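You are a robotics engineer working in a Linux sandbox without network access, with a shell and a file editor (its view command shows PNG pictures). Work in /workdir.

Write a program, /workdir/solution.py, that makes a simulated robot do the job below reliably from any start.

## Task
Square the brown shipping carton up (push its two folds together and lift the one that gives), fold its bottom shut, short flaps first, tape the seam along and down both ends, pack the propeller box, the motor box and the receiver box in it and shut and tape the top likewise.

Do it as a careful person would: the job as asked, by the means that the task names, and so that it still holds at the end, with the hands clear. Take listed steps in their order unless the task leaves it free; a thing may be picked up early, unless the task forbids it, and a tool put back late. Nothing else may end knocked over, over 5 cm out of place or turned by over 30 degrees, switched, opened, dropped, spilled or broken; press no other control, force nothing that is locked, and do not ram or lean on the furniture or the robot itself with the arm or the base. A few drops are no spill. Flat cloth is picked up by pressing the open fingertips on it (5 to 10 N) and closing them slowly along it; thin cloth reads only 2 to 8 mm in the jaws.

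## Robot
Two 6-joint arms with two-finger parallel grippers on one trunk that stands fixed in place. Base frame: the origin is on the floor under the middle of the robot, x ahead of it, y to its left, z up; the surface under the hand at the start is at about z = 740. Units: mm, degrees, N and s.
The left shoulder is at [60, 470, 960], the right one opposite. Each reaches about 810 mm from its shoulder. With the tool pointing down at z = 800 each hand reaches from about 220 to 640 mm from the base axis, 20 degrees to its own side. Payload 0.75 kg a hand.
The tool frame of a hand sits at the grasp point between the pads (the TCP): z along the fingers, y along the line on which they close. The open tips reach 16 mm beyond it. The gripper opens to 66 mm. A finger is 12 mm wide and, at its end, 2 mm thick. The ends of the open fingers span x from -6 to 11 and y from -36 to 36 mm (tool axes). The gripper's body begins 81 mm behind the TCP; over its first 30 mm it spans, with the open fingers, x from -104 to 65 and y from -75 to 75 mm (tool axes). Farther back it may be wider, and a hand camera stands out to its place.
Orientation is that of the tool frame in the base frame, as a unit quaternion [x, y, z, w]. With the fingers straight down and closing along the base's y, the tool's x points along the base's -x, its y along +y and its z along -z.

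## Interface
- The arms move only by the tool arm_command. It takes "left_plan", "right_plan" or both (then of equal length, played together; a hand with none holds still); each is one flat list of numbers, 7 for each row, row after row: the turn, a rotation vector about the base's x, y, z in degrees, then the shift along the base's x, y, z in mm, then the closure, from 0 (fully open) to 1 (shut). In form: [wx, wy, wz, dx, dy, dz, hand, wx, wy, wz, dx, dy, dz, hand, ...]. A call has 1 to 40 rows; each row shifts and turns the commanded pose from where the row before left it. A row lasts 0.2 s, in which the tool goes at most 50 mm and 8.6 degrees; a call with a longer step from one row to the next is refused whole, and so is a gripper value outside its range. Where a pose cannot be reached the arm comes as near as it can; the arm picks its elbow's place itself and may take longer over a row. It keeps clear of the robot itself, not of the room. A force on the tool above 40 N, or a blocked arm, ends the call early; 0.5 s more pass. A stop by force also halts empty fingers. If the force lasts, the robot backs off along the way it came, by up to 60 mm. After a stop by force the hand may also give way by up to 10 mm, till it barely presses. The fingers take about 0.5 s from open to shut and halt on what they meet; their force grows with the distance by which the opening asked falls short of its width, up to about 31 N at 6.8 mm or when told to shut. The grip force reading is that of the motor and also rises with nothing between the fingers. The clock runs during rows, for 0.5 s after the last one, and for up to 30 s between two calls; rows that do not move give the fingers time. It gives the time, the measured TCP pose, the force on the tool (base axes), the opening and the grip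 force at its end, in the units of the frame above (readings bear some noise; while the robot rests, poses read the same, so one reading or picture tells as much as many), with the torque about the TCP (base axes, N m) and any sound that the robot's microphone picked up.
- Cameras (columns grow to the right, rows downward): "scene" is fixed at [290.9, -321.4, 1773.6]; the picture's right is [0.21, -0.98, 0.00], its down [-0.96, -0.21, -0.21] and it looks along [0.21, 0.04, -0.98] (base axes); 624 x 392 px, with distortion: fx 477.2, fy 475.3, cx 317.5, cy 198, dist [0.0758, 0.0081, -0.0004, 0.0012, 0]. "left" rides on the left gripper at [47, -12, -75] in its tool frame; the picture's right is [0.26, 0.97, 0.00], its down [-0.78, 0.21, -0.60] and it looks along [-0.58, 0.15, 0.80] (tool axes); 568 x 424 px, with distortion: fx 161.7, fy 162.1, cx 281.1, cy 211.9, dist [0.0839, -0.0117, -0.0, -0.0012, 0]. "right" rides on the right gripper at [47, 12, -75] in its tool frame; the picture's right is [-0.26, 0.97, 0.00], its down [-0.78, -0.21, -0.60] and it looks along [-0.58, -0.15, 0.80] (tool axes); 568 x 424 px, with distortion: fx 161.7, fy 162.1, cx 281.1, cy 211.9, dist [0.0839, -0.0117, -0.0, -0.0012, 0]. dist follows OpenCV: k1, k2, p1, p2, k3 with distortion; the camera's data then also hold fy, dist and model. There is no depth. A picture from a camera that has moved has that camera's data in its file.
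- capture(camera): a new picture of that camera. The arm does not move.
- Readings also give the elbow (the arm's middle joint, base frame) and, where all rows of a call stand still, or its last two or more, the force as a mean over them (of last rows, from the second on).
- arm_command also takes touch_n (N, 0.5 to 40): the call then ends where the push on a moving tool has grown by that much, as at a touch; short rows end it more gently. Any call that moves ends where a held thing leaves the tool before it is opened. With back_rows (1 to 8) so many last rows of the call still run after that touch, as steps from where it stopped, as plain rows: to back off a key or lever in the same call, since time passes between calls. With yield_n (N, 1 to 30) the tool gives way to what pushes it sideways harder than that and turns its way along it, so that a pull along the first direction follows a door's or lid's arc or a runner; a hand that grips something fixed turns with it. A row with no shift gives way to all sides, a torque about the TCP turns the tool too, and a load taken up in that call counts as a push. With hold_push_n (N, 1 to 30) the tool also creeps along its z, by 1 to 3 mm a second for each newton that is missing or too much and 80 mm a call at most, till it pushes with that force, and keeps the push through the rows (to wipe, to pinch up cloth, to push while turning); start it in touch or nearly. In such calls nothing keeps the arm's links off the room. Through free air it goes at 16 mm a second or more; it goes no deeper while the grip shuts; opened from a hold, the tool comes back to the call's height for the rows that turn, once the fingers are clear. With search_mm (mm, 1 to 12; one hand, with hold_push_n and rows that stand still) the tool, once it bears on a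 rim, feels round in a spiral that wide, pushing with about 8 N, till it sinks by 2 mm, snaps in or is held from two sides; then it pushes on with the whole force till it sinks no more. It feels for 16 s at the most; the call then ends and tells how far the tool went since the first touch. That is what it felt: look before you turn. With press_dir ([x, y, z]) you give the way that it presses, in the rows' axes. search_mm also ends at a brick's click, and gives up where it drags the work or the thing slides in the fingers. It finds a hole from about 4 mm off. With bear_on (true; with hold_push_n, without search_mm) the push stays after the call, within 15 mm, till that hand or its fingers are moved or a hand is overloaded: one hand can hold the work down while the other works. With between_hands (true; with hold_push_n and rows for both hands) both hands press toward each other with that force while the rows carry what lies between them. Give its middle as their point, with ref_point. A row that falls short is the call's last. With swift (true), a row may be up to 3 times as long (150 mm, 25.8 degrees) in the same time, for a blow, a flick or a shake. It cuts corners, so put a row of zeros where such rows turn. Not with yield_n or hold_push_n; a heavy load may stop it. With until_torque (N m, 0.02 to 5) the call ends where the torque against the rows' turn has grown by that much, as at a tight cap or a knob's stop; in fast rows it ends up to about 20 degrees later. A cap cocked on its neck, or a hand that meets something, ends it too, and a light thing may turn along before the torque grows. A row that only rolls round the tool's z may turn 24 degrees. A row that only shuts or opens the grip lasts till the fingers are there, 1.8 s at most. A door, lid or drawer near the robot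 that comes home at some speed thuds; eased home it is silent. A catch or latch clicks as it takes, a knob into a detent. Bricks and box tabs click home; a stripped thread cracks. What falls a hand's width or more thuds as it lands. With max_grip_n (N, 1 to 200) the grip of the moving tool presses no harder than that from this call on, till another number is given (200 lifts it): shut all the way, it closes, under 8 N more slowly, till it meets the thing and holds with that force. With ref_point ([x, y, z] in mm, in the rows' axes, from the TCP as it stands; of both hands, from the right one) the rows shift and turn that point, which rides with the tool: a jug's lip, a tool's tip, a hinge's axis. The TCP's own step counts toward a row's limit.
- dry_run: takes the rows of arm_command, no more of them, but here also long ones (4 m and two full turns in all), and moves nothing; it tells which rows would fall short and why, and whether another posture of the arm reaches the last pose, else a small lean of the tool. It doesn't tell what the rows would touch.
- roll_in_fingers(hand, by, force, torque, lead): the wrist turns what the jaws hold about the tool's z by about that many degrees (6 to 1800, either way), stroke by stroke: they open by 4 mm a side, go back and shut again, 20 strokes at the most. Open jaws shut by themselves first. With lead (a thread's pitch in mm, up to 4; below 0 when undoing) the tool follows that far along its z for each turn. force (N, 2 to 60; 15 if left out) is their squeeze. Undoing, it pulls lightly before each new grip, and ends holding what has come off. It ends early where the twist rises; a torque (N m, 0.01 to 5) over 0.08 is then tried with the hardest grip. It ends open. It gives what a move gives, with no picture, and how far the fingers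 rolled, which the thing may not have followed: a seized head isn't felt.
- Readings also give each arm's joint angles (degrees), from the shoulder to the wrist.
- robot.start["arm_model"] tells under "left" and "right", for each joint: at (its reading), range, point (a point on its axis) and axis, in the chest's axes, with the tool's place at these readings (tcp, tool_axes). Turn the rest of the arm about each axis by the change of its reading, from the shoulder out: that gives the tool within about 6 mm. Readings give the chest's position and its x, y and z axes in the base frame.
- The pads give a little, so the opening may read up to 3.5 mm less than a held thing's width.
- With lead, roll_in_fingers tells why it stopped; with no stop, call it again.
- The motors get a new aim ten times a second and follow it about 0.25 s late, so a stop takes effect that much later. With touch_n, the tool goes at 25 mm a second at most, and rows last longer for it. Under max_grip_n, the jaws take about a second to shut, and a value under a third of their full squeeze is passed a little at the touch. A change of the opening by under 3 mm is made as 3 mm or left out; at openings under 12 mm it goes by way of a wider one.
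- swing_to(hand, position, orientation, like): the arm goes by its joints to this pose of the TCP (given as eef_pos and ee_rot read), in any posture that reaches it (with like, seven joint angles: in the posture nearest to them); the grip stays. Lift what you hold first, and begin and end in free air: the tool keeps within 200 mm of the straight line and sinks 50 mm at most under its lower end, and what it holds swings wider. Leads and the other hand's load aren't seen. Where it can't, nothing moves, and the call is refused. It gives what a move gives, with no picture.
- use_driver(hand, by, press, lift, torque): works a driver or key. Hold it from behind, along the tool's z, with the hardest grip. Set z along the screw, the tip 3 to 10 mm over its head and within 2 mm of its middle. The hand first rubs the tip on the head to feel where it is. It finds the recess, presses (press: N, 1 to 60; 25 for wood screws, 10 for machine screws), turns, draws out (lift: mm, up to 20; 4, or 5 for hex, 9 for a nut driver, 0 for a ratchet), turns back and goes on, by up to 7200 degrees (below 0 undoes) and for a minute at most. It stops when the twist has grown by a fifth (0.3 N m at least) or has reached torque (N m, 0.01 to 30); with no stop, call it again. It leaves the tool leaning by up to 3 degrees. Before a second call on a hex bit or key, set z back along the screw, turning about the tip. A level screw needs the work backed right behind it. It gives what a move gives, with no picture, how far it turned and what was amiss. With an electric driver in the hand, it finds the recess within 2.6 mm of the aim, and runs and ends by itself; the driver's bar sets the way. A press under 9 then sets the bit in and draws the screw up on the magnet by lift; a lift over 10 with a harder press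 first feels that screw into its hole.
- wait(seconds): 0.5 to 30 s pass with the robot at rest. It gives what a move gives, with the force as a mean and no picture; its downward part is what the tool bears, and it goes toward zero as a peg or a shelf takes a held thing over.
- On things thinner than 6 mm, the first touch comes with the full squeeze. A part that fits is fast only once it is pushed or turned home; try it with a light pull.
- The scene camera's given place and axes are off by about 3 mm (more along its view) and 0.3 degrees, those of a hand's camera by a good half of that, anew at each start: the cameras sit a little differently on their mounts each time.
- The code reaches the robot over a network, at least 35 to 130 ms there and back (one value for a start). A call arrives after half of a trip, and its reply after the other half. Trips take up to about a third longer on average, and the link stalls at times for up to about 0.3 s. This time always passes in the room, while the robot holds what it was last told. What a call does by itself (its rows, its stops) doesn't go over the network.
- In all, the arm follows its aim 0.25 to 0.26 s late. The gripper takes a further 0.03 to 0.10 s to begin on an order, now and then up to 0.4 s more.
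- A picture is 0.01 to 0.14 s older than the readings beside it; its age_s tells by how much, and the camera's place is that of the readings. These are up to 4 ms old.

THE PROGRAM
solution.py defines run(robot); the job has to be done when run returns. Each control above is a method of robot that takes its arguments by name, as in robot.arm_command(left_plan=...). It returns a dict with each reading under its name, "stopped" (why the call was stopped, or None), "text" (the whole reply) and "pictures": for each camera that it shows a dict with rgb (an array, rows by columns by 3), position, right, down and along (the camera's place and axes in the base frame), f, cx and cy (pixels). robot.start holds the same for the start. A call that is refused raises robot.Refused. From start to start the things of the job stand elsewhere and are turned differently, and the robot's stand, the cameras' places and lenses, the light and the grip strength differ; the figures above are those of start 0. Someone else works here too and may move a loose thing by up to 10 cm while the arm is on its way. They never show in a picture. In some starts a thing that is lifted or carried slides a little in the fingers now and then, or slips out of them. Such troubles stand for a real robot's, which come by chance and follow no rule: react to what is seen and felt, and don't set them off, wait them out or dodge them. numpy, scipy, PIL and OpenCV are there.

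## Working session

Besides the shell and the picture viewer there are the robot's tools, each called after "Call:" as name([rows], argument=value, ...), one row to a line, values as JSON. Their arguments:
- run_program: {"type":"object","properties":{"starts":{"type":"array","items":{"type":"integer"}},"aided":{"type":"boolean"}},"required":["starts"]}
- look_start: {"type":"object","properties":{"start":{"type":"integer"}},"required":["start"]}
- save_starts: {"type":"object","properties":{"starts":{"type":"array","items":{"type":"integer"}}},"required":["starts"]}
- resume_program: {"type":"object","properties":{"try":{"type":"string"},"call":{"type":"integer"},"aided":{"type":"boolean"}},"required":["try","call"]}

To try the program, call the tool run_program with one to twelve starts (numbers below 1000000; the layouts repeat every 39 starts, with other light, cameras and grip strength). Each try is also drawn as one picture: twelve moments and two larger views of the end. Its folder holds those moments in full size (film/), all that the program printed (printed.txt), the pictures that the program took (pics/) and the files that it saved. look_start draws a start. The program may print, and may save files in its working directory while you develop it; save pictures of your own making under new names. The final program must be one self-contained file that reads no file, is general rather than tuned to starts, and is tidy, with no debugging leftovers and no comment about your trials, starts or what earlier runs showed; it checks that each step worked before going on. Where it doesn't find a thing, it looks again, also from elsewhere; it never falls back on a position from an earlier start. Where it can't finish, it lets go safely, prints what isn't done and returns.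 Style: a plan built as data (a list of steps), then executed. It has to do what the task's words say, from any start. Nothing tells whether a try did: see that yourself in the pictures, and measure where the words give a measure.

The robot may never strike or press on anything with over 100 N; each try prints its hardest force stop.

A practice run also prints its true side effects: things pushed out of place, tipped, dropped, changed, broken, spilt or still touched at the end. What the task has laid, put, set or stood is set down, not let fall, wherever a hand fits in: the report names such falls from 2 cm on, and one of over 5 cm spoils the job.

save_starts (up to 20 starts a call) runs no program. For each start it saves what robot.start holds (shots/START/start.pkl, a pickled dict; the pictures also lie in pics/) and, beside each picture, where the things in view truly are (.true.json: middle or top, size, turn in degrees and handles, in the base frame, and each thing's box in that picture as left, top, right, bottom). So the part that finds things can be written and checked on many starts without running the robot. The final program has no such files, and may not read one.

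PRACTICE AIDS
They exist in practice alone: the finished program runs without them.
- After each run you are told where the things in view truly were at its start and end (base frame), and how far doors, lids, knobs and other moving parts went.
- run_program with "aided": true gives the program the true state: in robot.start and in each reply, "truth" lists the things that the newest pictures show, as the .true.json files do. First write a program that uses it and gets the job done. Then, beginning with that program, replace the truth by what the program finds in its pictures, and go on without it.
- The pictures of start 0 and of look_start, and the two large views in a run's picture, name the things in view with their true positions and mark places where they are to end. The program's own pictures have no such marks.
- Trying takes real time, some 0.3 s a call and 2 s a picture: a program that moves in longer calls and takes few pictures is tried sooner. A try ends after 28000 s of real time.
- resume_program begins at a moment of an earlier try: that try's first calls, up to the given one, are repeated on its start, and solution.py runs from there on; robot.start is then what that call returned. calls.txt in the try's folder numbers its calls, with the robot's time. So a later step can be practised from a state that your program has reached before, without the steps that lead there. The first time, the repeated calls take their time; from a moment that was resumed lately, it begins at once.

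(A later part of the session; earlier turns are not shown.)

```bash
cd /workdir && wc dev/head.txt dev/core.py dev/eye.py dev/job.py && sed -n 1,330p dev/job.py
```

```text
     4     45    217 dev/head.txt
   290   1677  12232 dev/core.py
   598   4056  29397 dev/eye.py
  1128   7659  59439 dev/job.py
  2020  13437 101285 total
from eye import *  #D
# ---------------------------------------------------------------- poses and ways

SIDE = {"left": 1, "right": -1}
AWAY = {hand: (A([240, 440 * SIDE[hand], 1050.0]), leaning(X, 10, Y)) for hand in HANDS}
BOX_LOOKOUTS = [(290, 190), (400, 220), (270, 90), (300, 330)]
GUN_LOOKOUTS = [(290, -570), (330, -400), (330, -700)]
CARTON_LOOKOUTS = [(270, -230), (380, -330)]
INSIDE_LOOKOUTS = [(340, 40), (390, 70)]


def lookout(x, y):
    """A pose from which a hand's camera looks down on the table."""
    return A([x, y, 1000.0]), leaning(X, -20, Y), 0


def survey_poses(hand, middle, gaze, count=5):
    """Poses on the hand's own side that show it the flat carton, with the wrist set as differently as may be."""
    rng, options = np.random.default_rng(0), []
    while len(options) < 40:
        p = rng.uniform([250, 140, 900], [390, 240, 990]) * [1, SIDE[hand], 1] + max(middle[1], -230) * Y
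        toward = turn(Z * rng.uniform(-60, 60)) @ level(middle - SHOULDER[hand])
        R = leaning(toward, rng.uniform(0, 55), turn(Z * rng.uniform(-100, 100)) @ np.cross(Z, toward))
        if R @ gaze @ unit(middle - p) > 0.87 and ease(hand, p, R) > 12:
            options.append((inverse(hand, p, R), p, R))
    chosen = options[:1]
    while len(chosen) < count:
        chosen.append(max(options, key=lambda o: min(norm((o[0] - c[0]) * [2, 2, 2, 1, 2, 0.7]) for c in chosen)))
    return [pose[1:] for pose in sorted(chosen, key=lambda c: c[0][5])]


def pressing(spot, yaw, lean, width=SPAN):
    """Pose in which both fingertips stand on a spot, leaning toward a bearing."""
    R = leaning(heading(yaw), lean, heading(yaw + 90))
    return at(spot - TIP * R[:, 2], spot[2] + lowest(R, width)), R, 1 - width / SPAN


def reaching(hand, spot, width=SPAN, yaw=None):
    """The pose for pressing on a spot that leans away from the shoulder no more than the reach asks."""
    yaw = bearing(spot - SHOULDER[hand]) if yaw is None else yaw
    return max((pressing(spot, yaw, lean, width) for lean in range(0, 65, 5)), key=lambda pose: min(ease(hand, *pose[:2]), 12))


# Where along the carton the hands pinch its long bottom flaps, how far from the crease, and how they are fanned there.
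BACK_AT, FRONT_AT, PINCH, BACK_FAN, FRONT_FAN = 175, 88, 78, 4, 28


def flap_grip(hinge, axes, outward, bend, fan, reach):
    """Pose for pinching a long bottom flap; outward is +1 for the back one and -1 for the front one."""
    u, n, h = axes.T
    k, s = cs(bend)
    along, normal = -k * n + outward * s * h, s * n + outward * k * h
    k, s = cs(fan)
    return hinge + reach * along, tool(-k * along - outward * s * u, -normal)


HAND_BODY = A([block((-28, 28), (-69, 69), (-81, -60)), block((-35, 35), (-78, 78), (-105, -81)),
               block((-104, -30), (-22, 22), (-145, -100)), block((35, 65), (-27, 27), (-100, -65)),
               block((-32, 32), (-35, 35), (-215, -105))])
FINGERS = A([block((-8, 12), (-42, 42), (-20, 16)), block((-22, 22), (-60, 60), (-60, -20))])
HAND_SKIN = skin(HAND_BODY)


def room(hand, p, R, solids):
    """How well a pose keeps clear of the arm's limits and the hand's body of the solids; below 0 it won't do."""
    worth = ease(hand, p, R)
    if worth < 0:
        return worth
    return min(worth, distance(p + HAND_SKIN @ R.T, np.concatenate([solids, FURNITURE])) - 6)


def limb(hand, q, load):
    """The solids of a forearm and its hand with what it holds."""
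    p, R = forward(hand, q)
    forearm = A([block((-30, 30), (-30, 30), (-FOREARM, 0))])
    return np.concatenate([placed(np.concatenate([HAND_BODY, FINGERS, *load]), p, R),
                           placed(forearm, p - HAND * R[:, 2], turn(Z * q[0]) @ turn(Y * (q[1] + q[2])))])


def whole_arm(hand, q, load):
    upper_arm = A([block((-30, 90), (-55, 55), (0, 340))])
    return np.concatenate([limb(hand, q, load), placed(upper_arm, SHOULDER[hand], turn(Z * q[0]) @ turn(Y * q[1]))])


def resting_pose(hand, eye):
    """A pose out of the way, swung outward as far as it takes for the arm not to hide the work from a camera at eye."""
    sights = A(list(product(range(220, 621, 40), range(-300, 301, 40), (TABLE, TABLE + 130, TABLE + 260)))) - eye
    options = []
    for swing, stretch in product((0, 40, 70, 100, 130), (0, 130)):
        (p, R), about = AWAY[hand], turn(SIDE[hand] * swing * Z)
        pose = SHOULDER[hand] + about @ (p + stretch * X - SHOULDER[hand]), about @ R
        hidden = (entry(whole_arm(hand, inverse(hand, *pose), []), eye, sights) < 1).mean()
        options.append((hidden + (swing + stretch) / 5000, pose))
    return min(options, key=lambda option: option[0])[1]


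def route(hand, start, end, load, solids):
    """Joint angles to pass through so that the arm gets from start to end clear of the solids."""
    index, weights, _ = rim(limb(hand, start, load), 30)

    def gap(q):
        return distance(np.einsum("ni,nij->nj", weights, limb(hand, q, load)[index]), solids)

    def clear(a, b, need=30):
        count = int(abs((b - a) * [1, 1, 1, 0.6, 0.6, 0.3]).max() / 2.5) + 2
        for q in rng.permutation(np.linspace(a, b, count)):
            if gap(q) < min(need, *(0.8 * g + norm((q - e)[:5]) / 3 for e, g in ends)):
                return False
        return True

    rng, ends = np.random.default_rng(0), [(q, gap(q)) for q in (start, end)]
    if clear(start, end):
        return [end]
    for need, spread in product((30, 12), np.linspace(0.3, 2.5, 300)):
        vias = np.linspace(start, end, 4)[1:3] + spread * (rng.normal(size=(2, 6)) * 7 + rng.normal(size=6) * 10 - [0, 12, 0, 0, 0, 0])
        way = [start, *vias, end]
        if all(q[4] > 15 and ease(hand, *forward(hand, q)) > 0 for q in vias) and all(clear(a, b, need) for a, b in zip(way, way[1:])):
            return way[1:]
    raise Trouble(f"the {hand} hand finds no free way")


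def wall_lookouts(hand, mount, spot, outward, solids):
    """Poses, the best first, in which a hand's camera sees a spot on a wall above its fingers."""
    place, axes = mount
    options = []
    for swing, rise, reach, roll in product((0, -25, 25, -50, 50), (20, 35, 50), (140, 190), range(0, 360, 30)):
        back = -slant(bearing(-outward) + swing, 90 - rise)
        R = turn(roll * back) @ tool(-back, Z) @ tool(axes @ [0, -0.5, 1], Y).T
        eye = spot + reach * back
        p = eye - R @ place
        if ease(hand, p, R) > 10 and entry(solids, eye, A([spot + 4 * outward - 20 * Z - eye]))[0] > 1:
            free = distance(skin(limb(hand, inverse(hand, p, R), []), 30), solids)
            if free > 15:
                options.append((min(free, 30) + 15 * back @ outward, p, R))
    return [option[1:] for option in sorted(options, key=lambda option: -option[0])]


def slant(yaw, lean):
    k, s = cs(lean)
    return s * heading(yaw) - k * Z


GUN_GRIP = A([-53, -18, -6.0])
GUN_TOOL = tool(slant(0, 50), -Y)
GUN = A([block((-154, -24), (-29, -5), (-18, 18)), block((-18, 93), (-48, 63), (-29, 25)), block((93, 154), (-63, -15), (-29, 25))])


def gun_way(place, spin):
    """Over the gun, at its handle, and up with it; the hand is turned by spin about the handle."""
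    p, axes = at(place, GUN_HEIGHT - 7) + turn(Z * place[2]) @ [GUN_GRIP[0] + 1, -17, 0], turn(Z * (place[2] + spin))
    return [(p + axes @ [ahead, 0, up], axes @ tool(slant(0, lean), -Y)) for ahead, up, lean in (
        (-20, 90, 35), (0, 0, 35), (5, 50, 35), (20, 100, 42), (60, 200, 54))]


def easy_gun_way(place):
    """The way to the gun with the least spin that keeps the forearm's roll within its range, or None."""
    for spin in range(0, 27, 3):
        way = gun_way(place, spin)
        if all(ease("right", *pose) > 5 and inverse("right", *pose)[3] > 0 for pose in way):
            return way
    return None


def handy_gun_place(place):
    """The nearest place at which the gun can be taken up with ease."""
    steps = sorted(A(list(product(range(-160, 161, 20), range(-160, 161, 20), range(-90, 91, 6)))), key=lambda step: apart(step, 0 * step))
    doubts = (10, 10, -6), (10, -10, 6)
    return next((goal for goal in place + steps if goal[0] > 380 and all(easy_gun_way(goal + doubt) for doubt in doubts)), place)


def handle_grip(place, lean):
    """Pose for holding the gun's handle from above."""
    axes = turn(Z * place[2])
    return at(place, GUN_HEIGHT - 5) + axes @ [-62, -17, 0], axes @ tool(slant(0, lean), Y)


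def gun_pose(roller, travel, pitch, grip=GUN_GRIP, hand=GUN_TOOL):
    k, s = cs(pitch)
    axes = np.column_stack([-k * travel - s * Z, k * Z - s * travel, np.cross(Z, travel)])
    return roller + axes @ (grip - ROLLER), axes @ hand


# The roller's way over the carton: along the seam, above the top, the gun's pitch, the push along and the push up.
START_WALL = [(-135, -43, 88, 6, 0), (-135, -26, 84, 6, 0), (-135, -8, 76, 5, 0), (-133, 6, 68, 2.5, 0),
              (-116, 14, 61, 1.5, 0), (-106, 9, 60, 2, -5), (-94, 9, 60, 3, -8.5), (-90, 9, 60, 0, -3)]
SEAM = [(-80, 9, 52, 3, -8), (-50, 9, 42, 3, -7.5), (-15, 9, 38, 3, -7.5), (20, 9, 36, 3, -7.5), (52, 9, 34, 3, -7.5),
        (80, 9, 31, 3, -6.5), (95, 10, 29, 2.5, -5), (106, 11, 27, 2, -2)]
CORNER = [(124, 9, 25, 0, -2), (137, 0, 23, -1, -1), (130, -10, 22, -5.5, -1)]
WIDE_CORNER = [(150, -2, 23, 0, 0), (147, -14, 22, 0, -1), (130, -14, 22, -5.5, -1)]
END_WALL = [(127, -24, 22, -7, -1), (127, -38, 22, -7, -1)]
CUT = [(129, -37, 34, -7, 0), (134, -37, 45, -7, 0), (138, -37, 56, -7, 0), (143, -37, 68, -6, 0)]


def wall_grips(place, height, roll, push=0, gap=0):
    """Both hands' open fingertips on the long walls, rolled about the line between them."""
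    across, grips = heading(place[2] + 90), {}
    for hand, side in SIDE.items():
        inward = side * across
        R = turn(roll * across) @ tool(inward, np.cross(inward, Z)) @ turn(-9 * cs(roll)[0] * Y)
        grips[hand] = at(place, height) - (SHORT / 2 + BOARD + gap) * inward - R @ [3.5, 0, TIP], R, 0, push * inward
    return grips


def box_grip(foot, yaw, size, lean, along):
    """Pose for holding a box whose underside's middle is at foot; the camera is on the side away from yaw."""
    axes = turn(Z * yaw)
    return foot + axes @ [along, 0, size[2] - 8], axes @ tool(slant(0, lean), Y)


def drags(hand, size, place):
    """Ways to draw a box toward the left shoulder, by its end or from behind: first and last pose, closure, pull, merit."""
    foot = at(place, TABLE)
    home, out = bearing(SHOULDER["left"] - foot), level(foot - SHOULDER[hand])
    for yaw, lean in product((place[2], place[2] + 180), (20, 30, 40, 45, 50)):
        p, R = box_grip(foot, yaw, size, lean, 22 - size[0] / 2)
        for swing, length in product((0, 25, 50), (60, 110)):
            pull = length * heading(home + swing)
            yield (p, R), (p + pull, R), 0, pull, 3
        R, end = (leaning(out, angle, np.cross(Z, out)) for angle in (lean, lean - 18))
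        normal = heading(yaw + 90)
        beyond, pull = size[1] / 2 + 15 + 8 * (R[:, 2] @ normal) / -R[2, 2], -85 * normal
        for along in (-34, -17, 0, 17, 34):
            tips = foot + along * heading(yaw) + beyond * normal + (size[2] - 8) * Z
            yield (tips - R @ [3.5, 0, TIP], R), (tips + pull - 6 * Z - end @ [3.5, 0, TIP], end), 0.9, pull, -abs(along) / 10


# The boxes go across the middle of the carton, two below and one on top, so that the short flaps can swing past them.
# For each: the hand's lean and how far from the box's middle it holds, then the box's way (along, across, up).
PACKING = {"receiver box": ((14, 31), [(-10, -20, 205), (-25, -24, 50), (-25, -24, 7)]),
           "propeller box": ((25, 46), [(12, 0, 205), (33, 3, 60), (33, 7, 12), (24.5, 7, 8)]),
           "motor box": ((15, 20), [(4, -10, 205), (4, -10, 65), (4, -10, 41)])}
PLAIN_GRIPS = [(10, 0), (0, 0), (20, 0), (30, 0), (30, -20), (40, -24)]


def apart(a, b, period=360):
    """How far two places differ, a degree counting as 2 mm."""
    return math.hypot(*(a[:2] - b[:2]), 2 * wrap(a[2] - b[2], period))


def together(stages):
    return {hand: [stage[hand] for stage in stages] for hand in HANDS}


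# Where both hands reach the carton for each kind of work, and how that place moves with each mm the table stands farther off.
STATIONS = {"flat": ((431, 35, -88), (1, 0)), "short flaps": ((352, 30, -131), (0.5, 0.6)), "seam": ((370, -100, 160), (0.8, 0)),
            "turning": ((400, -30, 180), (0.3, 0)), "packing": ((380, 0, 180), (0.6, 0))}
NUDGE = 42
CARTON_DOUBT = (20, 20, 8, 10, 8, 8, 8, 8)


# ---------------------------------------------------------------- the job

class Job:
    """What is known of the scene, the steps of the work and their checks."""

    def __init__(self, robot):
        self.robot, self.body = robot, Body(robot)
        self.eyes = Eyes(robot, self.body)
        self.rest = {hand: resting_pose(hand, A(robot.start["pictures"]["scene"]["position"])) for hand in HANDS}
        self.flat = self.carton = self.gun = self.leaflet = None  # where the things were last seen
        self.boxes, self.parked = {}, set()
        self.loads = {hand: [] for hand in HANDS}  # the solids that each hand carries, in its axes
        self.held = self.put = self.gun_home = self.edges = self.top = None
        self.upright = self.stroked = self.handled = False
        self.ahead, self.nudged, self.drift, self.slip = 0, 0, 0, np.zeros(6)

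    def station(self, name):
        place, drift = STATIONS[name]
        place = place + self.ahead * A([*drift, 0])
        if self.carton is not None:
            place[2] = self.carton[2] + wrap(place[2] - self.carton[2])
        return place

    def rim_middle(self):
        return at(self.carton, TABLE + 2 * HINGE_LONG + (0 if self.upright else FLAP))

    def fixtures(self):
        return FURNITURE if self.leaflet is None else np.concatenate([FURNITURE, leaflet(self.leaflet)])

    def obstacles(self, but=None):
        parts = [self.fixtures()]
        if self.flat is not None:
            parts.append(blank(self.flat) if self.carton is None else standing(self.carton, self.upright))
        parts += [lying(BOXES[name].size, place) for name, place in self.boxes.items() if name != but]
        if self.gun is not None and not self.loads["right"]:
            parts.append(placed(GUN, at(self.gun, GUN_HEIGHT), turn(Z * self.gun[2])))
        return np.concatenate(parts)

    def travel(self, within=9, **goals):
        """Take the hands to far poses, one after the other, round whatever is in the way."""
        body = self.body
        for hand, (p, R, *rest) in goals.items():
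            other = HANDS[hand == "left"]
            solids = np.concatenate([self.obstacles(), limb(other, body[other].q, self.loads[other])])
            way = route(hand, body[hand].aim, body[hand].solve(p, R, None), self.loads[hand], solids)
            body.go(**{hand: [(*forward(hand, q), *rest[:1]) for q in way]}, by_joints=True, within=within)

    def arms(self, view):
        """The solids of the arms that may stand in a camera's way."""
        return np.concatenate([whole_arm(hand, arm.q, self.loads[hand]) for hand, arm in self.body.arms.items()
                               if norm(arm.p - view.place) > 120])

    def glimpse(self, least):
        """The carton as the scene camera shows it past the arms; None if it doesn't fit or less than this share is in sight."""
        view = self.eyes.look()
        arms = self.arms(view)
        in_sight = (entry(arms, view.place, skin(standing(self.carton, self.upright), 40) - view.place) > 1).mean()
        fit = match_carton(view, self.carton, CARTON_DOUBT, self.upright, arms)
        print('    glimpse', fit.values[:4] - self.carton[:4], round(fit.share, 2), round(in_sight, 2))  #D
        return fit.values if fit.share > 0.5 and in_sight > least else None

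    def approach(self, within=9, **goals):
        """Take the hands to the carton, and make sure that it is still there when they arrive."""
        place = self.carton
        self.travel(within, **goals)
        seen = self.glimpse(0)
        if seen is None or apart(seen, place) > 14:
            self.withdraw(*goals)
            if apart(self.see_carton(), place) > 12:
                raise Trouble("the carton has been moved")
            self.travel(within, **goals)

    def withdraw(self, *hands):
        """Take hands out of the way and out of the scene camera's view."""
        self.travel(**{hand: self.rest[hand] for hand in hands if not self.resting(hand)}, within=99)

    def resting(self, hand):
        return norm(self.body[hand].p - self.rest[hand][0]) < 40

    def recover(self):
```

```bash
cd /workdir && sed -n 330,616p dev/job.py
```

```text
    def recover(self):
        """After trouble: ease off, get clear, and set down whatever is still held."""
        body = self.body
        for hand in HANDS:
            arm = body[hand]
            if arm.width < 12:
                self.unload(hand)
            if self.resting(hand):
                continue
            grip = None if self.loads[hand] else max(0, 1 - (arm.width + 22) / SPAN)
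            ways = [(arm.p, arm.R, grip, NO_PUSH)], [(arm.p + 50 * Z - 25 * arm.R[:, 2],)], [(arm.p + 50 * Z,)]
            for way in ways:
                with suppress(Trouble):
                    body.move(**{hand: way}, speed=12, hold=2)
                    if way is not ways[0]:
                        break
        if self.loads["left"]:
            self.set_down()
        if self.loads["right"]:
            self.return_gun()
        self.withdraw(*HANDS)

    def unload(self, hand):
        self.loads[hand], self.body[hand].weight, self.body[hand].point = [], (NO_PUSH, NO_PUSH), NO_PUSH

    # ------------------------------------------------------------ looking

    def views(self, first, hand, places):
        """Pictures to search in, each taken only if the ones before didn't do: from where a hand is, then from elsewhere."""
        if first:
            yield self.eyes.look(first)
        self.withdraw(*(h for h in HANDS if not self.loads[h] and not self.body[h].push.any()))
        yield self.eyes.look()
        for place in places:
            try:
                self.travel(**{hand: lookout(*place)}, within=99)
            except Trouble:
                continue
            yield self.eyes.look(hand)

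    def see_blank(self):
        for view in self.views(None, "right", CARTON_LOOKOUTS):
            place = find_blank(view)
            print('   blank', place, self.robot.truth.get('c', {}).get('centre'), self.robot.truth.get('c', {}).get('yaw'))  #D
            if place is not None:
                self.flat = place
                return place
        raise Trouble("the flat carton is not in sight")

    def see_carton(self, spread=CARTON_DOUBT):
        for view in self.views(None, "right", CARTON_LOOKOUTS):
            fit = find_carton(view, self.carton, spread, self.upright, self.arms(view))
            print('   carton', fit.values, round(fit.share, 2))  #D
            if fit.share > 0.5:
                self.carton = fit.values
                return fit.values
        raise Trouble("the carton does not stand as it should")

    def see_box(self, name, hand, *first):
        for view in chain(first, self.views(hand, "left", BOX_LOOKOUTS)):
            place = find_box(BOXES[name], view, self.boxes.get(name), self.fixtures())
            print('   box', name, place, [self.robot.truth.get(name, {}).get(k) for k in ('centre', 'yaw')])  #D
            if place is not None:
                self.boxes[name] = place
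                return place
        raise Trouble(f"the {name} is not in sight")

    def see_gun(self, hand, *first):
        for view in chain(first, self.views(hand, "right", GUN_LOOKOUTS)):
            place, share = find_gun(view)
            print('   gun', place, round(share, 2), [self.robot.truth.get('red tape gun', {}).get(k) for k in ('centre', 'yaw')])  #D
            if share > 0.5:
                if self.gun is None or (not self.handled and apart(place, self.gun) > 40):
                    self.gun_home = place
                self.gun, self.handled = place, False
                return place
        raise Trouble("the tape gun is not in sight")

    def calibrate(self):
        """Show the flat carton to all cameras, to learn how far the readings of the joints are off."""
        body, eyes = self.body, self.eyes
        body.go(**self.rest, by_joints=True, within=99)
        flat, scene = self.see_blank(), eyes.look()
        middle = at(flat, TABLE) + SHORT / 2 * heading(flat[2])
        shots = {hand: [] for hand in HANDS}
        for left, right in zip(*(survey_poses(hand, middle, eyes.mounts[hand][1][:, 2]) for hand in HANDS)):
            body.go(left=left, right=right, by_joints=True, within=99)
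            for hand in HANDS:
                shots[hand].append((eyes.look(hand), body[hand].q))
        eyes.calibrate(scene, shots, flat)

    def survey(self):
        body, eyes = self.body, self.eyes
        body.go(left=lookout(*BOX_LOOKOUTS[0]), right=lookout(*GUN_LOOKOUTS[0]), by_joints=True, within=99)
        left, right = eyes.look("left"), eyes.look("right")
        body.go(**self.rest, by_joints=True, within=99)
        scene = eyes.look()
        near, side = np.transpose([table_edges(view) for view in (scene, left, right)])
        self.edges, self.leaflet = (np.median(near), min(side[:2])), find_leaflet(scene)
        self.ahead = np.clip(self.edges[0] - 260, 0, 40)
        print('   edges', near, side, 'leaflet', self.leaflet)  #D
        self.see_blank()
        self.see_gun(None, right, scene)
        for name in BOXES:
            self.see_box(name, None, scene, left)

    def cramped(self):
        """By how much the leaflet's foot stands nearer than the flat carton's far edge will lie."""
        if self.leaflet is None:
            return 0
        foot = at(self.leaflet, 0) + np.outer(np.linspace(-215, 215, 44), heading(self.leaflet[2]))
        return max(0, STATIONS["flat"][0][0] + self.ahead + 144 - foot[foot[:, 1] > -260, 0].min(initial=999))

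    def make_room(self):
        """Ease the leaflet back, by well under 5 cm and only once, where it leaves too little room."""
        body, way = self.body, min(self.cramped() - 8, NUDGE - self.nudged)
        if way > 6:
            back = heading(self.leaflet[2] + 90)
            p, R, grip = pressing(at(self.leaflet, TABLE + 22) + 12 * back, self.leaflet[2] + 90, 20)
            self.travel(right=(p - 20 * back + 40 * Z, R, grip), within=5)
            body.go(right=(p - 12 * back,), speed=12)
            self.nudged, self.leaflet = self.nudged + way, self.leaflet + way * back
            body.move(right=(p + way * back,), speed=5)
            body.move(right=body.shift("right", 40 * Z - 20 * back), speed=15)
            self.withdraw("right")
            seen = find_leaflet(self.eyes.look())
            print('   leaflet', self.leaflet, seen, self.robot.truth.get('leaflet'))  #D
            if seen is not None:
                self.leaflet = seen

    def roomy(self):
        return self.cramped() < 55

    # ------------------------------------------------------------ boxes

    def draw_near(self, name):
        """Drag a box that lies too far off to be lifted."""
        body, size, place = self.body, BOXES[name].size, self.boxes[name]
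        solids, away = self.obstacles(name), at(place, 960) - SHOULDER["left"]
        others, options = skin(solids[2:]), []
        for hand in HANDS:
            for first, last, grip, pull, merit in drags(hand, size, place):
                gain, free = norm(away) - norm(away + pull), min(room(hand, *first, solids), room(hand, *last, solids), 10)
                if gain > 30 and free > 1:
                    crowded = max(0, 15 - distance(others, lying(size, place + pull)))
                    options.append((free + merit + gain / 15 - crowded, hand, first, last, grip, pull))
        if not options:
            raise Trouble(f"the {name} is out of reach")
        _, hand, (p, R), (end, end_axes), grip, pull = max(options, key=lambda option: option[0])
        print('   drag', hand, _, grip, pull)  #D
        self.travel(**{hand: (p + 60 * Z, R, 0)}, within=5)
        seen = self.see_box(name, hand)
        if apart(place, seen, 180) < 20 and norm(body[hand].p - p) < 80:
            off = at(seen - place, 0)
            body.go(**{hand: (p + off + 28 * Z, R, grip)}, speed=15, within=2)
            body.go(**{hand: (p + off,)}, speed=8, within=4)
            body.move(**{hand: (None, None, grip or 1)}, hold=2)
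            body.move(**{hand: (end + off, end_axes)}, speed=12)
            body.move(**{hand: body.shift(hand, -0.1 * pull if grip else 0, grip)}, hold=2)
            body.move(**{hand: body.shift(hand, 60 * Z)}, speed=15)
            self.boxes[name] = seen + pull
            self.withdraw(hand)
            self.see_box(name, None)

    def grip_for(self, name, grips):
        """The best of these grips that the left hand can get on a box as it lies: yaw, lean and where along it. Or None."""
        place, size, solids = self.boxes[name], BOXES[name].size, self.obstacles(name)
        worth, *grip = max((min(room("left", *box_grip(at(place, TABLE), yaw, size, *grip), solids), 14) - rank, yaw, *grip)
                           for yaw in (place[2], place[2] + 180) for rank, grip in enumerate(grips))
        return grip if worth > 3 else None

    def pick(self, name, grips):
        """Take a box up with the left hand."""
        body, size = self.body, BOXES[name].size
        if name not in self.boxes:
            self.see_box(name, None)
        for attempt in range(8):
            place, choice = self.boxes[name], self.grip_for(name, grips)
            if choice is None:
                (self.park if self.grip_for(name, PLAIN_GRIPS) else self.draw_near)(name)
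                continue
            yaw, *grip = choice
            p, R = box_grip(at(place, TABLE), yaw, size, *grip)
            self.travel(left=(p + 70 * Z, R, 0), within=5)
            seen = self.see_box(name, "left")
            if apart(place, seen, 180) < 20 and (norm(body["left"].p - p) < 90 or attempt > 3):
                break
        else:
            raise Trouble(f"the left hand finds no grip on the {name}")
        foot, yaw = at(seen, TABLE), yaw + wrap(seen[2] - place[2], 180)
        p, R = box_grip(foot, yaw, size, *grip)
        if norm(body["left"].p - p) > 110:
            self.travel(left=(p + 70 * Z, R, 0))
        body.go(left=(p + 30 * Z, R), speed=18, within=2)
        body.go(left=(p,), speed=10, within=99)
        if body["left"].p[2] > p[2] + 9:
            raise Trouble(f"the fingers came down on the {name}")
        body.move(left=(None, None, 1), hold=2)
        if abs(body["left"].width - size[1]) > 6:
            raise Trouble(f"the fingers missed the {name}")
        self.loads["left"] = [placed(parcel(size), R.T @ (foot - p), R.T @ turn(Z * yaw))]
        self.held = name, grip, A([*seen[:2], yaw])
        del self.boxes[name]
        body.move(left=(p + 70 * Z,), speed=18)

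    def release(self):
        """Let go of a box that has been set down, and lift the hand off it."""
        body, name = self.body, self.held[0]
        if body["left"].width < BOXES[name].size[1] - 6:
            raise Trouble(f"the {name} is no longer in the fingers")
        body.move(left=(None, None, 0), hold=2)
        self.unload("left")
        body.move(left=body.shift("left", 70 * Z), speed=18)

    def row(self):
        """The y from which on a box is clear of the work."""
        return min(self.edges[1] - 40, 290)

    def free_place(self, size, grips, row):
        """The nearest free place from a row on, toward the table's left end, at which a box can be held with these grips."""
        (near, side), solids = self.edges, self.obstacles()
        start, others = max(near - 10, 235), skin(solids[2:])
        places = [A([x, y, 0]) for x in np.arange(start + size[0] / 2, 680, 4) for y in np.arange(row, side - 29, 10)]
        for place in sorted(places, key=lambda place: place[0] + 4 * place[1]):
            if distance(others, lying(np.add(size, (22, 48, 0)), place)) > 2 and all(
                    room("left", *box_grip(at(place, TABLE), 0, size, *grip), solids) > 4 for grip in grips):
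                return place
        return None

    def set_down(self):
        """Park the box in the hand, ready for packing; failing that, lay it where it is easier to take, or where it was."""
        body, (name, grip, origin), size = self.body, self.held, BOXES[self.held[0]].size
        wishes = (PACKING[name][0], self.row()), (PLAIN_GRIPS[0], 140)
        places = (self.free_place(size, (grip, next_grip), row) for next_grip, row in wishes)
        place = next((place for place in places if place is not None), origin)
        p, R = box_grip(at(place, TABLE), place[2], size, *grip)
        self.travel(left=(p + 65 * Z, R), within=5)
        body.go(left=(p + 14 * Z,), speed=16, within=4)
        body.move(left=(p,), speed=5)
        self.release()
        self.boxes[name] = place
        if place is not origin and place[1] >= self.row():
            self.parked.add(name)

    def park(self, name):
        for _ in range(2):
            self.parked.discard(name)
            self.pick(name, PLAIN_GRIPS)
            self.set_down()
            if name in self.parked:
                break

    def clear_table(self):
        for name in BOXES.keys() - self.boxes.keys():
            self.see_box(name, None)
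        for name in sorted(BOXES.keys() - self.parked, key=lambda name: norm(at(self.boxes[name], 960) - SHOULDER["left"])):
            self.park(name)

    def table_clear(self):
        self.withdraw("left")
        for name in BOXES:
            if self.see_box(name, None)[1] < self.row() - 25:
                self.parked.discard(name)
        return len(self.parked) == len(BOXES)

    def pack(self, name):
        body, (grip, way) = self.body, PACKING[name]
        self.pick(name, [grip])
        yaw = self.carton[2]
        way = [box_grip(at(self.carton, TABLE) + turn(Z * yaw) @ step, yaw + 90, BOXES[name].size, *grip) for step in way]
        self.approach(left=way[0], within=4)
        body.go(left=way[1], speed=16, within=2)
        body.move(left=way[2:], speed=5)
        if norm(body["left"].p - way[-1][0]) > 10:
            raise Trouble(f"the {name} does not go down into the carton")
        self.release()
        self.put = name
        body.move(left=way[0], speed=20)

    def packed(self, name):
        """Whether the box shows in the carton: by its colour or, under glare, as a patch where it was let go."""
        self.withdraw("left")
        place = self.see_carton()
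        shares = (inside_shares(view, BOXES[name], place, PACKING[name][1][-1]) for view in self.views(None, "left", INSIDE_LOOKOUTS))
        return any(coloured > 0.3 or (name == self.put and covered > 0.8) for coloured, covered in shares)

    # ------------------------------------------------------------ squaring up
```

```bash
cd /workdir && sed -n 668,900p dev/job.py
```

```text
        for bend, depth in ((10, 6), (25, 8), (40, 10), (55, 12), (66, 14)):
            k, s = cs(bend)
            edge = hinge + FLAP * (s * Z - k * n)
            push = 2.5 * (k * n - s * Z) + min(4, bend / 7) * (k * Z + s * n)
            body.move(left=(None, None, None, -15 * Z - (push @ n) * n), right=(edge + depth * R[:, 2] - near_tip, None, None, push), speed=9)
        p, R = flap_grip(hinge, axes, 1, 62, BACK_FAN, PINCH)
        body.move(right=(p, R, 1), speed=9, hold=2)
        self.robot.tr()  #D
        if body["right"].width < 1.5:
            raise Trouble("the flap slipped off the finger")

    def pull_open(self):
        """Raise the carton by that flap, take the opposite one, draw the walls apart and stand it on end."""
        body = self.body
        back_off = level(SHOULDER["left"] - body["left"].p)
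        body.move(left=[body.shift("left", 0, None, NO_PUSH), body.shift("left", 30 * Z + 30 * back_off),
                        body.shift("left", 150 * Z + 130 * back_off)], right=body.shift("right", 0, None, NO_PUSH))
        (p, R, *_), back = self.opening_grips(345, -85, -88, 45, 2, 2, 42, 0, 0)
        body.go(left=(p - 150 * R[:, 2], R, 0.45), by_joints=True, within=9)
        body.go(right=back, speed=20)
        body.go(left=(p - 55 * R[:, 2], R, 0.45))
        body.go(left=(p,), speed=12)
        body.move(left=(None, None, 1), hold=3)
        if min(body[hand].width for hand in HANDS) < 1.5:
            raise Trouble("the hands do not hold both flaps")
        stages = [self.opening_grips(*stage) for stage in (
            (338, -82, -92, 50, 10, 10, 35, 0, 1), (335, -80, -97, 55, 16, 20, 30, 0, 2), (335, -80, -105, 64, 20, 33, 27, 3, 3),
            (335, -80, -112, 72, 20, 45, 25, 5, 3), (340, -75, -121, 82, 20, 58, 22, 8, 3), (350, -70, -131, 90, 18, 75, 20, 10, 3),
            (360, -65, -142, 90, 18, 92, 20, 12, 3), (365, -60, -148, 90, 18, 104, 20, 12, 3), (370, -55, -140, 90, 16, 88, 20, 6, 1),
            (375, -50, -131, 90, 12, 74, 20, 2, 0), (375, -50, -131, 90, 1, 74, 20, 2, 0))]
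        for part in (stages[:8], stages[8:]):
            body.move(left=[front for front, _ in part], right=[back for _, back in part], speed=12)
            self.robot.tr()  #D
        self.carton = A([375 + self.ahead / 2, -50, -131, 66, 0, 0, -23, 0])
        body.move(left=(None, None, 0.5), right=(None, None, 0.5), hold=3)
        body.move(**{hand: body.shift(hand, -45 * body[hand].R[:, 2]) for hand in HANDS}, speed=15)
        body.go(**AWAY, by_joints=True, within=99)

    def stands(self):
        guess = A([375, -50, -131, 60, 0, 0, -23, 0.0]) if self.carton is None else self.carton
        self.withdraw(*HANDS)
        view = self.eyes.look()
        fit = find_carton(view, guess, CARTON_DOUBT, False, self.arms(view))
        print('   stands', fit.values, round(fit.share, 2))  #D
        self.carton = fit.values if fit.share > 0.55 else None
        return self.carton is not None

    def fold_grips(self, middle, diagonal, angle, depth, width, push):
        k, s = cs(angle)
        across = A([LONG + SHORT * k, SHORT * s])
        e, bisector = heading(diagonal), heading(diagonal - bearing(across) + angle / 2)
        grips = {}
        for hand, side in SIDE.items():
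            R = leaning(side * bisector, 65, np.cross(side * bisector, Z))
            tips = at(middle, TABLE + FLAP + HINGE_LONG) - side * (e * norm(across) / 2 - depth * bisector)
            grips[hand] = tips - TIP * R[:, 2], R, 1 - width / SPAN, side * push * e
        return grips

    def push_folds(self):
        """Push the two folds together, past square, till the carton springs back to square."""
        body, end, goal = self.body, self.station("short flaps") + 36 * Z, 137
        for _ in range(4):
            x, y, yaw, rest = self.carton[:4]
            if rest > 89.5:
                break
            k, s = cs(rest)
            start = A([x, y, yaw + bearing([LONG + SHORT * k, SHORT * s])])
            width = 24 + (rest - 63) * 0.6
            if self.resting("left"):
                self.approach(**self.fold_grips(start, start[2], rest, -45, width, 0), within=5)
            body.go(**self.fold_grips(start, start[2], rest, -8, width, 0), speed=15, within=3)
            stages = []
            for share in np.linspace(0, 1, 6):
                angle = rest + share * (goal - rest)
                k, s = cs(angle)
                force = min(550, 16 * (angle - rest)) * math.hypot(LONG + SHORT * k, SHORT * s) / (LONG * SHORT * s)
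                k, s = cs(angle / 2)
                reach, place = width / 2 / cs(rest / 2)[1] + share, start + share * (end - start)
                stages.append(self.fold_grips(place, place[2], angle, reach * k - 8, 2 * reach * s, force))
            body.move(**together(stages), speed=8)
            self.robot.tr()  #D
            body.move(**self.fold_grips(end, end[2], 88, -10, 48, 0), speed=10)
            body.go(**self.fold_grips(end, end[2], 88, -45, 48, 0), speed=20, within=99)
            self.carton[:4] = *end[:2], end[2] - 35, 88
            seen = self.glimpse(0.55)
            self.carton = self.see_carton() if seen is None else seen
            print('   pushed', self.carton)  #D
            goal = min(goal + 91.5 - self.carton[3], 141)
        self.withdraw(*HANDS)

    def square_up(self):
        """A carton that is even a little askew would shear when its short flaps are pushed in."""
        station = self.station("short flaps")
        if self.carton[3] < (89 if max(self.carton[[5, 7]]) < 30 else 82):
            if apart(self.carton, station) > 125 or abs(self.carton[2] - station[2]) > 20:
                self.slide("short flaps")
            self.push_folds()

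    def square(self):
        return 86 < self.see_carton()[3] < 98

    # ------------------------------------------------------------ flaps

    def fold_short(self):
        """Bend both short flaps in so far that they spring back to about level."""
        body, yaw, middle = self.body, self.carton[2], self.rim_middle() - HINGE_LONG * Z
        ways = {}
        for hand, side in SIDE.items():
            inward = side * heading(yaw)
            hinge = middle - inward * LONG / 2 + HINGE_SHORT * Z + 3 * heading(yaw + 90)
            ways[hand] = []
            for bend, reach, lean in ((-12, 69, 25), (0, 69, 25), (15, 69, 25), (30, 69, 25), (45, 68, 25), (65, 65, 25), (85, 61, 25),
                                      (105, 57, 23), (130, 55, 15), (160, 55, 2)):
                k, s = cs(bend)
                normal = s * Z - k * inward
                R = leaning(inward, lean, heading(yaw - 90))
                tip = hinge + reach * (k * Z + s * inward) + (BOARD + 1 + 5.5 * abs(R[:, 0] @ normal)) * normal
                push = np.clip(bend / 35, 0, 1) * 240 / reach * (-normal - 0.6 * max(k, 0) * Z)
                ways[hand].append((tip - R @ [3.5, 0, TIP], R, 0, push))
        self.approach(**{hand: (way[0][0] + 37 * Z, way[0][1], way[0][2]) for hand, way in ways.items()})
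        body.go(**{hand: way[0] for hand, way in ways.items()}, speed=20)
        for i in range(1, 6):
            body.move(**{hand: way[i] for hand, way in ways.items()}, speed=7)
            ahead = [side * heading(yaw) @ (body[hand].p - ways[hand][i][0]) for hand, side in SIDE.items()]
            if i in (3, 4) and not self.upright and max(self.carton[[5, 7]]) < 15 and shear_seen(
                    [self.eyes.look(hand) for hand in HANDS], self.carton, 15 * i - 32):
                body.move(**{hand: way[0] for hand, way in ways.items()}, speed=7)
                raise Trouble("the carton shears")
            if i == 3 and max(self.carton[[5, 7]]) < 15 and max(ahead) > 6 + 99 * self.robot.fake:
                raise Trouble("a hand does not bear on its flap")
        body.move(**{hand: way[6:] for hand, way in ways.items()}, speed=9, hold=20)
        self.robot.tr()  #D
        if body.lag(*HANDS) < 16 + 99 * self.robot.fake:
            self.carton[[5, 7]] = 90
        body.move(**{hand: [(*way[8][:3], way[8][3] / 2), (*way[7][:3], NO_PUSH), way[6][:3], (way[6][0] + 75 * Z,)]
                     for hand, way in ways.items()}, speed=14)

    def short_flaps_down(self):
        return self.square() and min(self.carton[[5, 7]]) > 72

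    def slide(self, station):
        """Take the open carton along the table by a long flap: by the back one in the right hand, where that can be reached."""
        body, goal, height = self.body, self.station(station), self.rim_middle()[2]
        if max(self.carton[[4, 6]]) > 20 or (norm(self.carton[:2] - goal[:2]) < 12 and abs(self.carton[2] - goal[2]) < 3.5):
            return
        places = np.linspace(self.carton[:3], goal, 5)

        def grips(outward, along, fan, roll):
            """From over the flap at the start to over it at the goal."""
            for (x, y, yaw), reach in zip(places[[0, 0, 1, 2, 3, 4, 4]], (112, 72, 72, 72, 72, 72, 112)):
                hinge = A([x, y, height]) + outward * (SHORT + BOARD) / 2 * heading(yaw + self.carton[3]) + along * heading(yaw)
                p, R = flap_grip(hinge, carton_axes(yaw, 90), outward, -self.carton[5 + outward], fan, reach)
                yield p, R @ turn(roll * Z)

        def worth(choice):
            return min(25, *(ease(choice[0], *pose) for pose in grips(*choice[1:]))) - abs(choice[3]) / 20 - abs(choice[2]) / 20

        choice = max(product(["right"], [1], [0], range(0, 50, 5), [0]), key=worth)
        if worth(choice) < 0:
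            choice = max(product(HANDS, (1, -1), (0, -60, 60), range(-45, 46, 15), (0, 180)), key=worth)
        print('    slide', choice, worth(choice))  #D
        hand, way = choice[0], list(grips(*choice[1:]))
        self.approach(**{hand: (*way[0], 0)})
        body.go(**{hand: way[1]}, speed=15)
        body.move(**{hand: (None, None, 1)}, hold=3)
        if body[hand].width < 1.5:
            raise Trouble("the fingers missed the flap")
        body.move(**{hand: way[2:-1]}, speed=16)
        body.move(**{hand: (None, None, 0.3)}, hold=2)
        body.move(**{hand: way[-1]}, speed=20)
        self.carton[:3] = goal
        if apart(self.see_carton(), goal) > 25:
            raise Trouble("the carton did not follow the hand")

    def fold_long(self):
        """Fold the long flaps down; the left hand stays on them."""
        body, rim_middle, (yaw, _, front, _, back, _) = self.body, self.rim_middle(), self.carton[2:]
        self.top, across, self.stroked = rim_middle + BOARD * Z, heading(yaw + 90), False

        def on_flap(inward, bend, reach):
            k, s = cs(bend)
            normal = s * Z - k * inward
            return rim_middle + 42 * heading(yaw) - inward * SHORT / 2 + reach * (k * Z + s * inward) + BOARD * normal, normal

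        def left(bend, reach, force):
            spot, normal = on_flap(across, bend, reach)
            R = leaning(across, 42 + max(bend, 0) / 9, heading(yaw + 180))
            return spot + 16 * heading(yaw) + 6.5 * abs(R[:, 0] @ normal) * normal - R @ [3.5, 0, TIP], R, 0, -force * normal

        def right(bend, reach, force):
            spot, normal = on_flap(-across, bend, reach)
            R = leaning(-across, 42 - bend / 4, -across)
            return spot - R @ [3.5, 35, TIP], R, 0, -force * normal

        brace, start = left(0, -14, 0), right(back - 14, 66, 0)
        self.approach(left=(brace[0] - 40 * across, *brace[1:3]), right=(start[0] + 25 * unit(across + Z * (back > 0)), *start[1:3]))
        body.go(left=(brace[0] - 6 * across,), right=start, speed=20)
        body.move(left=brace, right=right(back - 3, 66, 0), speed=5)
        steps = [(back + 15, 66, 2.5), (back + 30, 66, 4.5)] if back < 0 else []
        steps += [step for step in ((35, 64, 5.5), (55, 62, 6), (75, 59, 6.5), (90, 57, 7)) if step[0] > back - 5]
        for part in filter(None, (steps[:3], steps[3:])):
            body.move(left=[left(0, -14, force * cs(bend)[0]) for bend, _, force in part], right=[right(*step) for step in part], speed=9)
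        hook, steps = right(90, 57, 10), [(15, 70, 2.5), (30, 70, 5), (45, 72, 5.5), (58, 80, 5), (70, 89, 4.5), (81, 95, 4.5), (90, 97, 5)]
        reach = np.interp(front, *np.transpose(steps)[:2])
        clear = [left(0, 90, 0)] if front > 20 else []
        body.move(left=[(brace[0] - 22 * across,), *clear, left(front - 14, reach, 0)], right=hook, speed=14)
        steps = [(front, reach, 0)] + [step for step in steps if step[0] > front - 3]
        for part in filter(None, (steps[:3], steps[3:5], steps[5:])):
            body.move(left=[left(*step) for step in part],
                      right=[(*hook[:3], hook[3] - force * cs(bend)[0] * across) for bend, _, force in part], speed=9)
            self.robot.tr()  #D
            if body.lag("left") > 22 + 99 * self.robot.fake:
                raise Trouble("the long flaps jam")
        body.move(left=(None, None, None, -13 * Z), right=(None, None, None, NO_PUSH))
        body.move(right=body.shift("right", 80 * Z + 40 * across), speed=20)
        self.carton[4:] = 90
        self.top[:2] = self.see_carton((8, 8, 3, 2, 0, 0, 0, 0))[:2]

    # ------------------------------------------------------------ taping

    def drag_gun(self, goal):
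        """Draw the gun along the table by its handle."""
        body, place, solids = self.body, self.gun, self.obstacles()
        lean = max(range(0, 35, 5), key=lambda lean: min(12, *(room("right", *handle_grip(end, lean), solids) for end in (place, goal))))
        p, R = handle_grip(place, lean)
        self.travel(right=(p + 80 * Z, R, 0), within=5)
        if apart(place, self.see_gun("right")) < 20:
            way = [handle_grip(step, lean) for step in np.linspace(self.gun, goal, 5)]
            self.travel(right=(way[0][0] + 70 * Z, way[0][1], 0), within=3)
            self.handled = True
            body.go(right=way[0], speed=12, within=4)
            body.move(right=(None, None, 1), hold=4)
            body.move(right=way[1:], speed=8)
```

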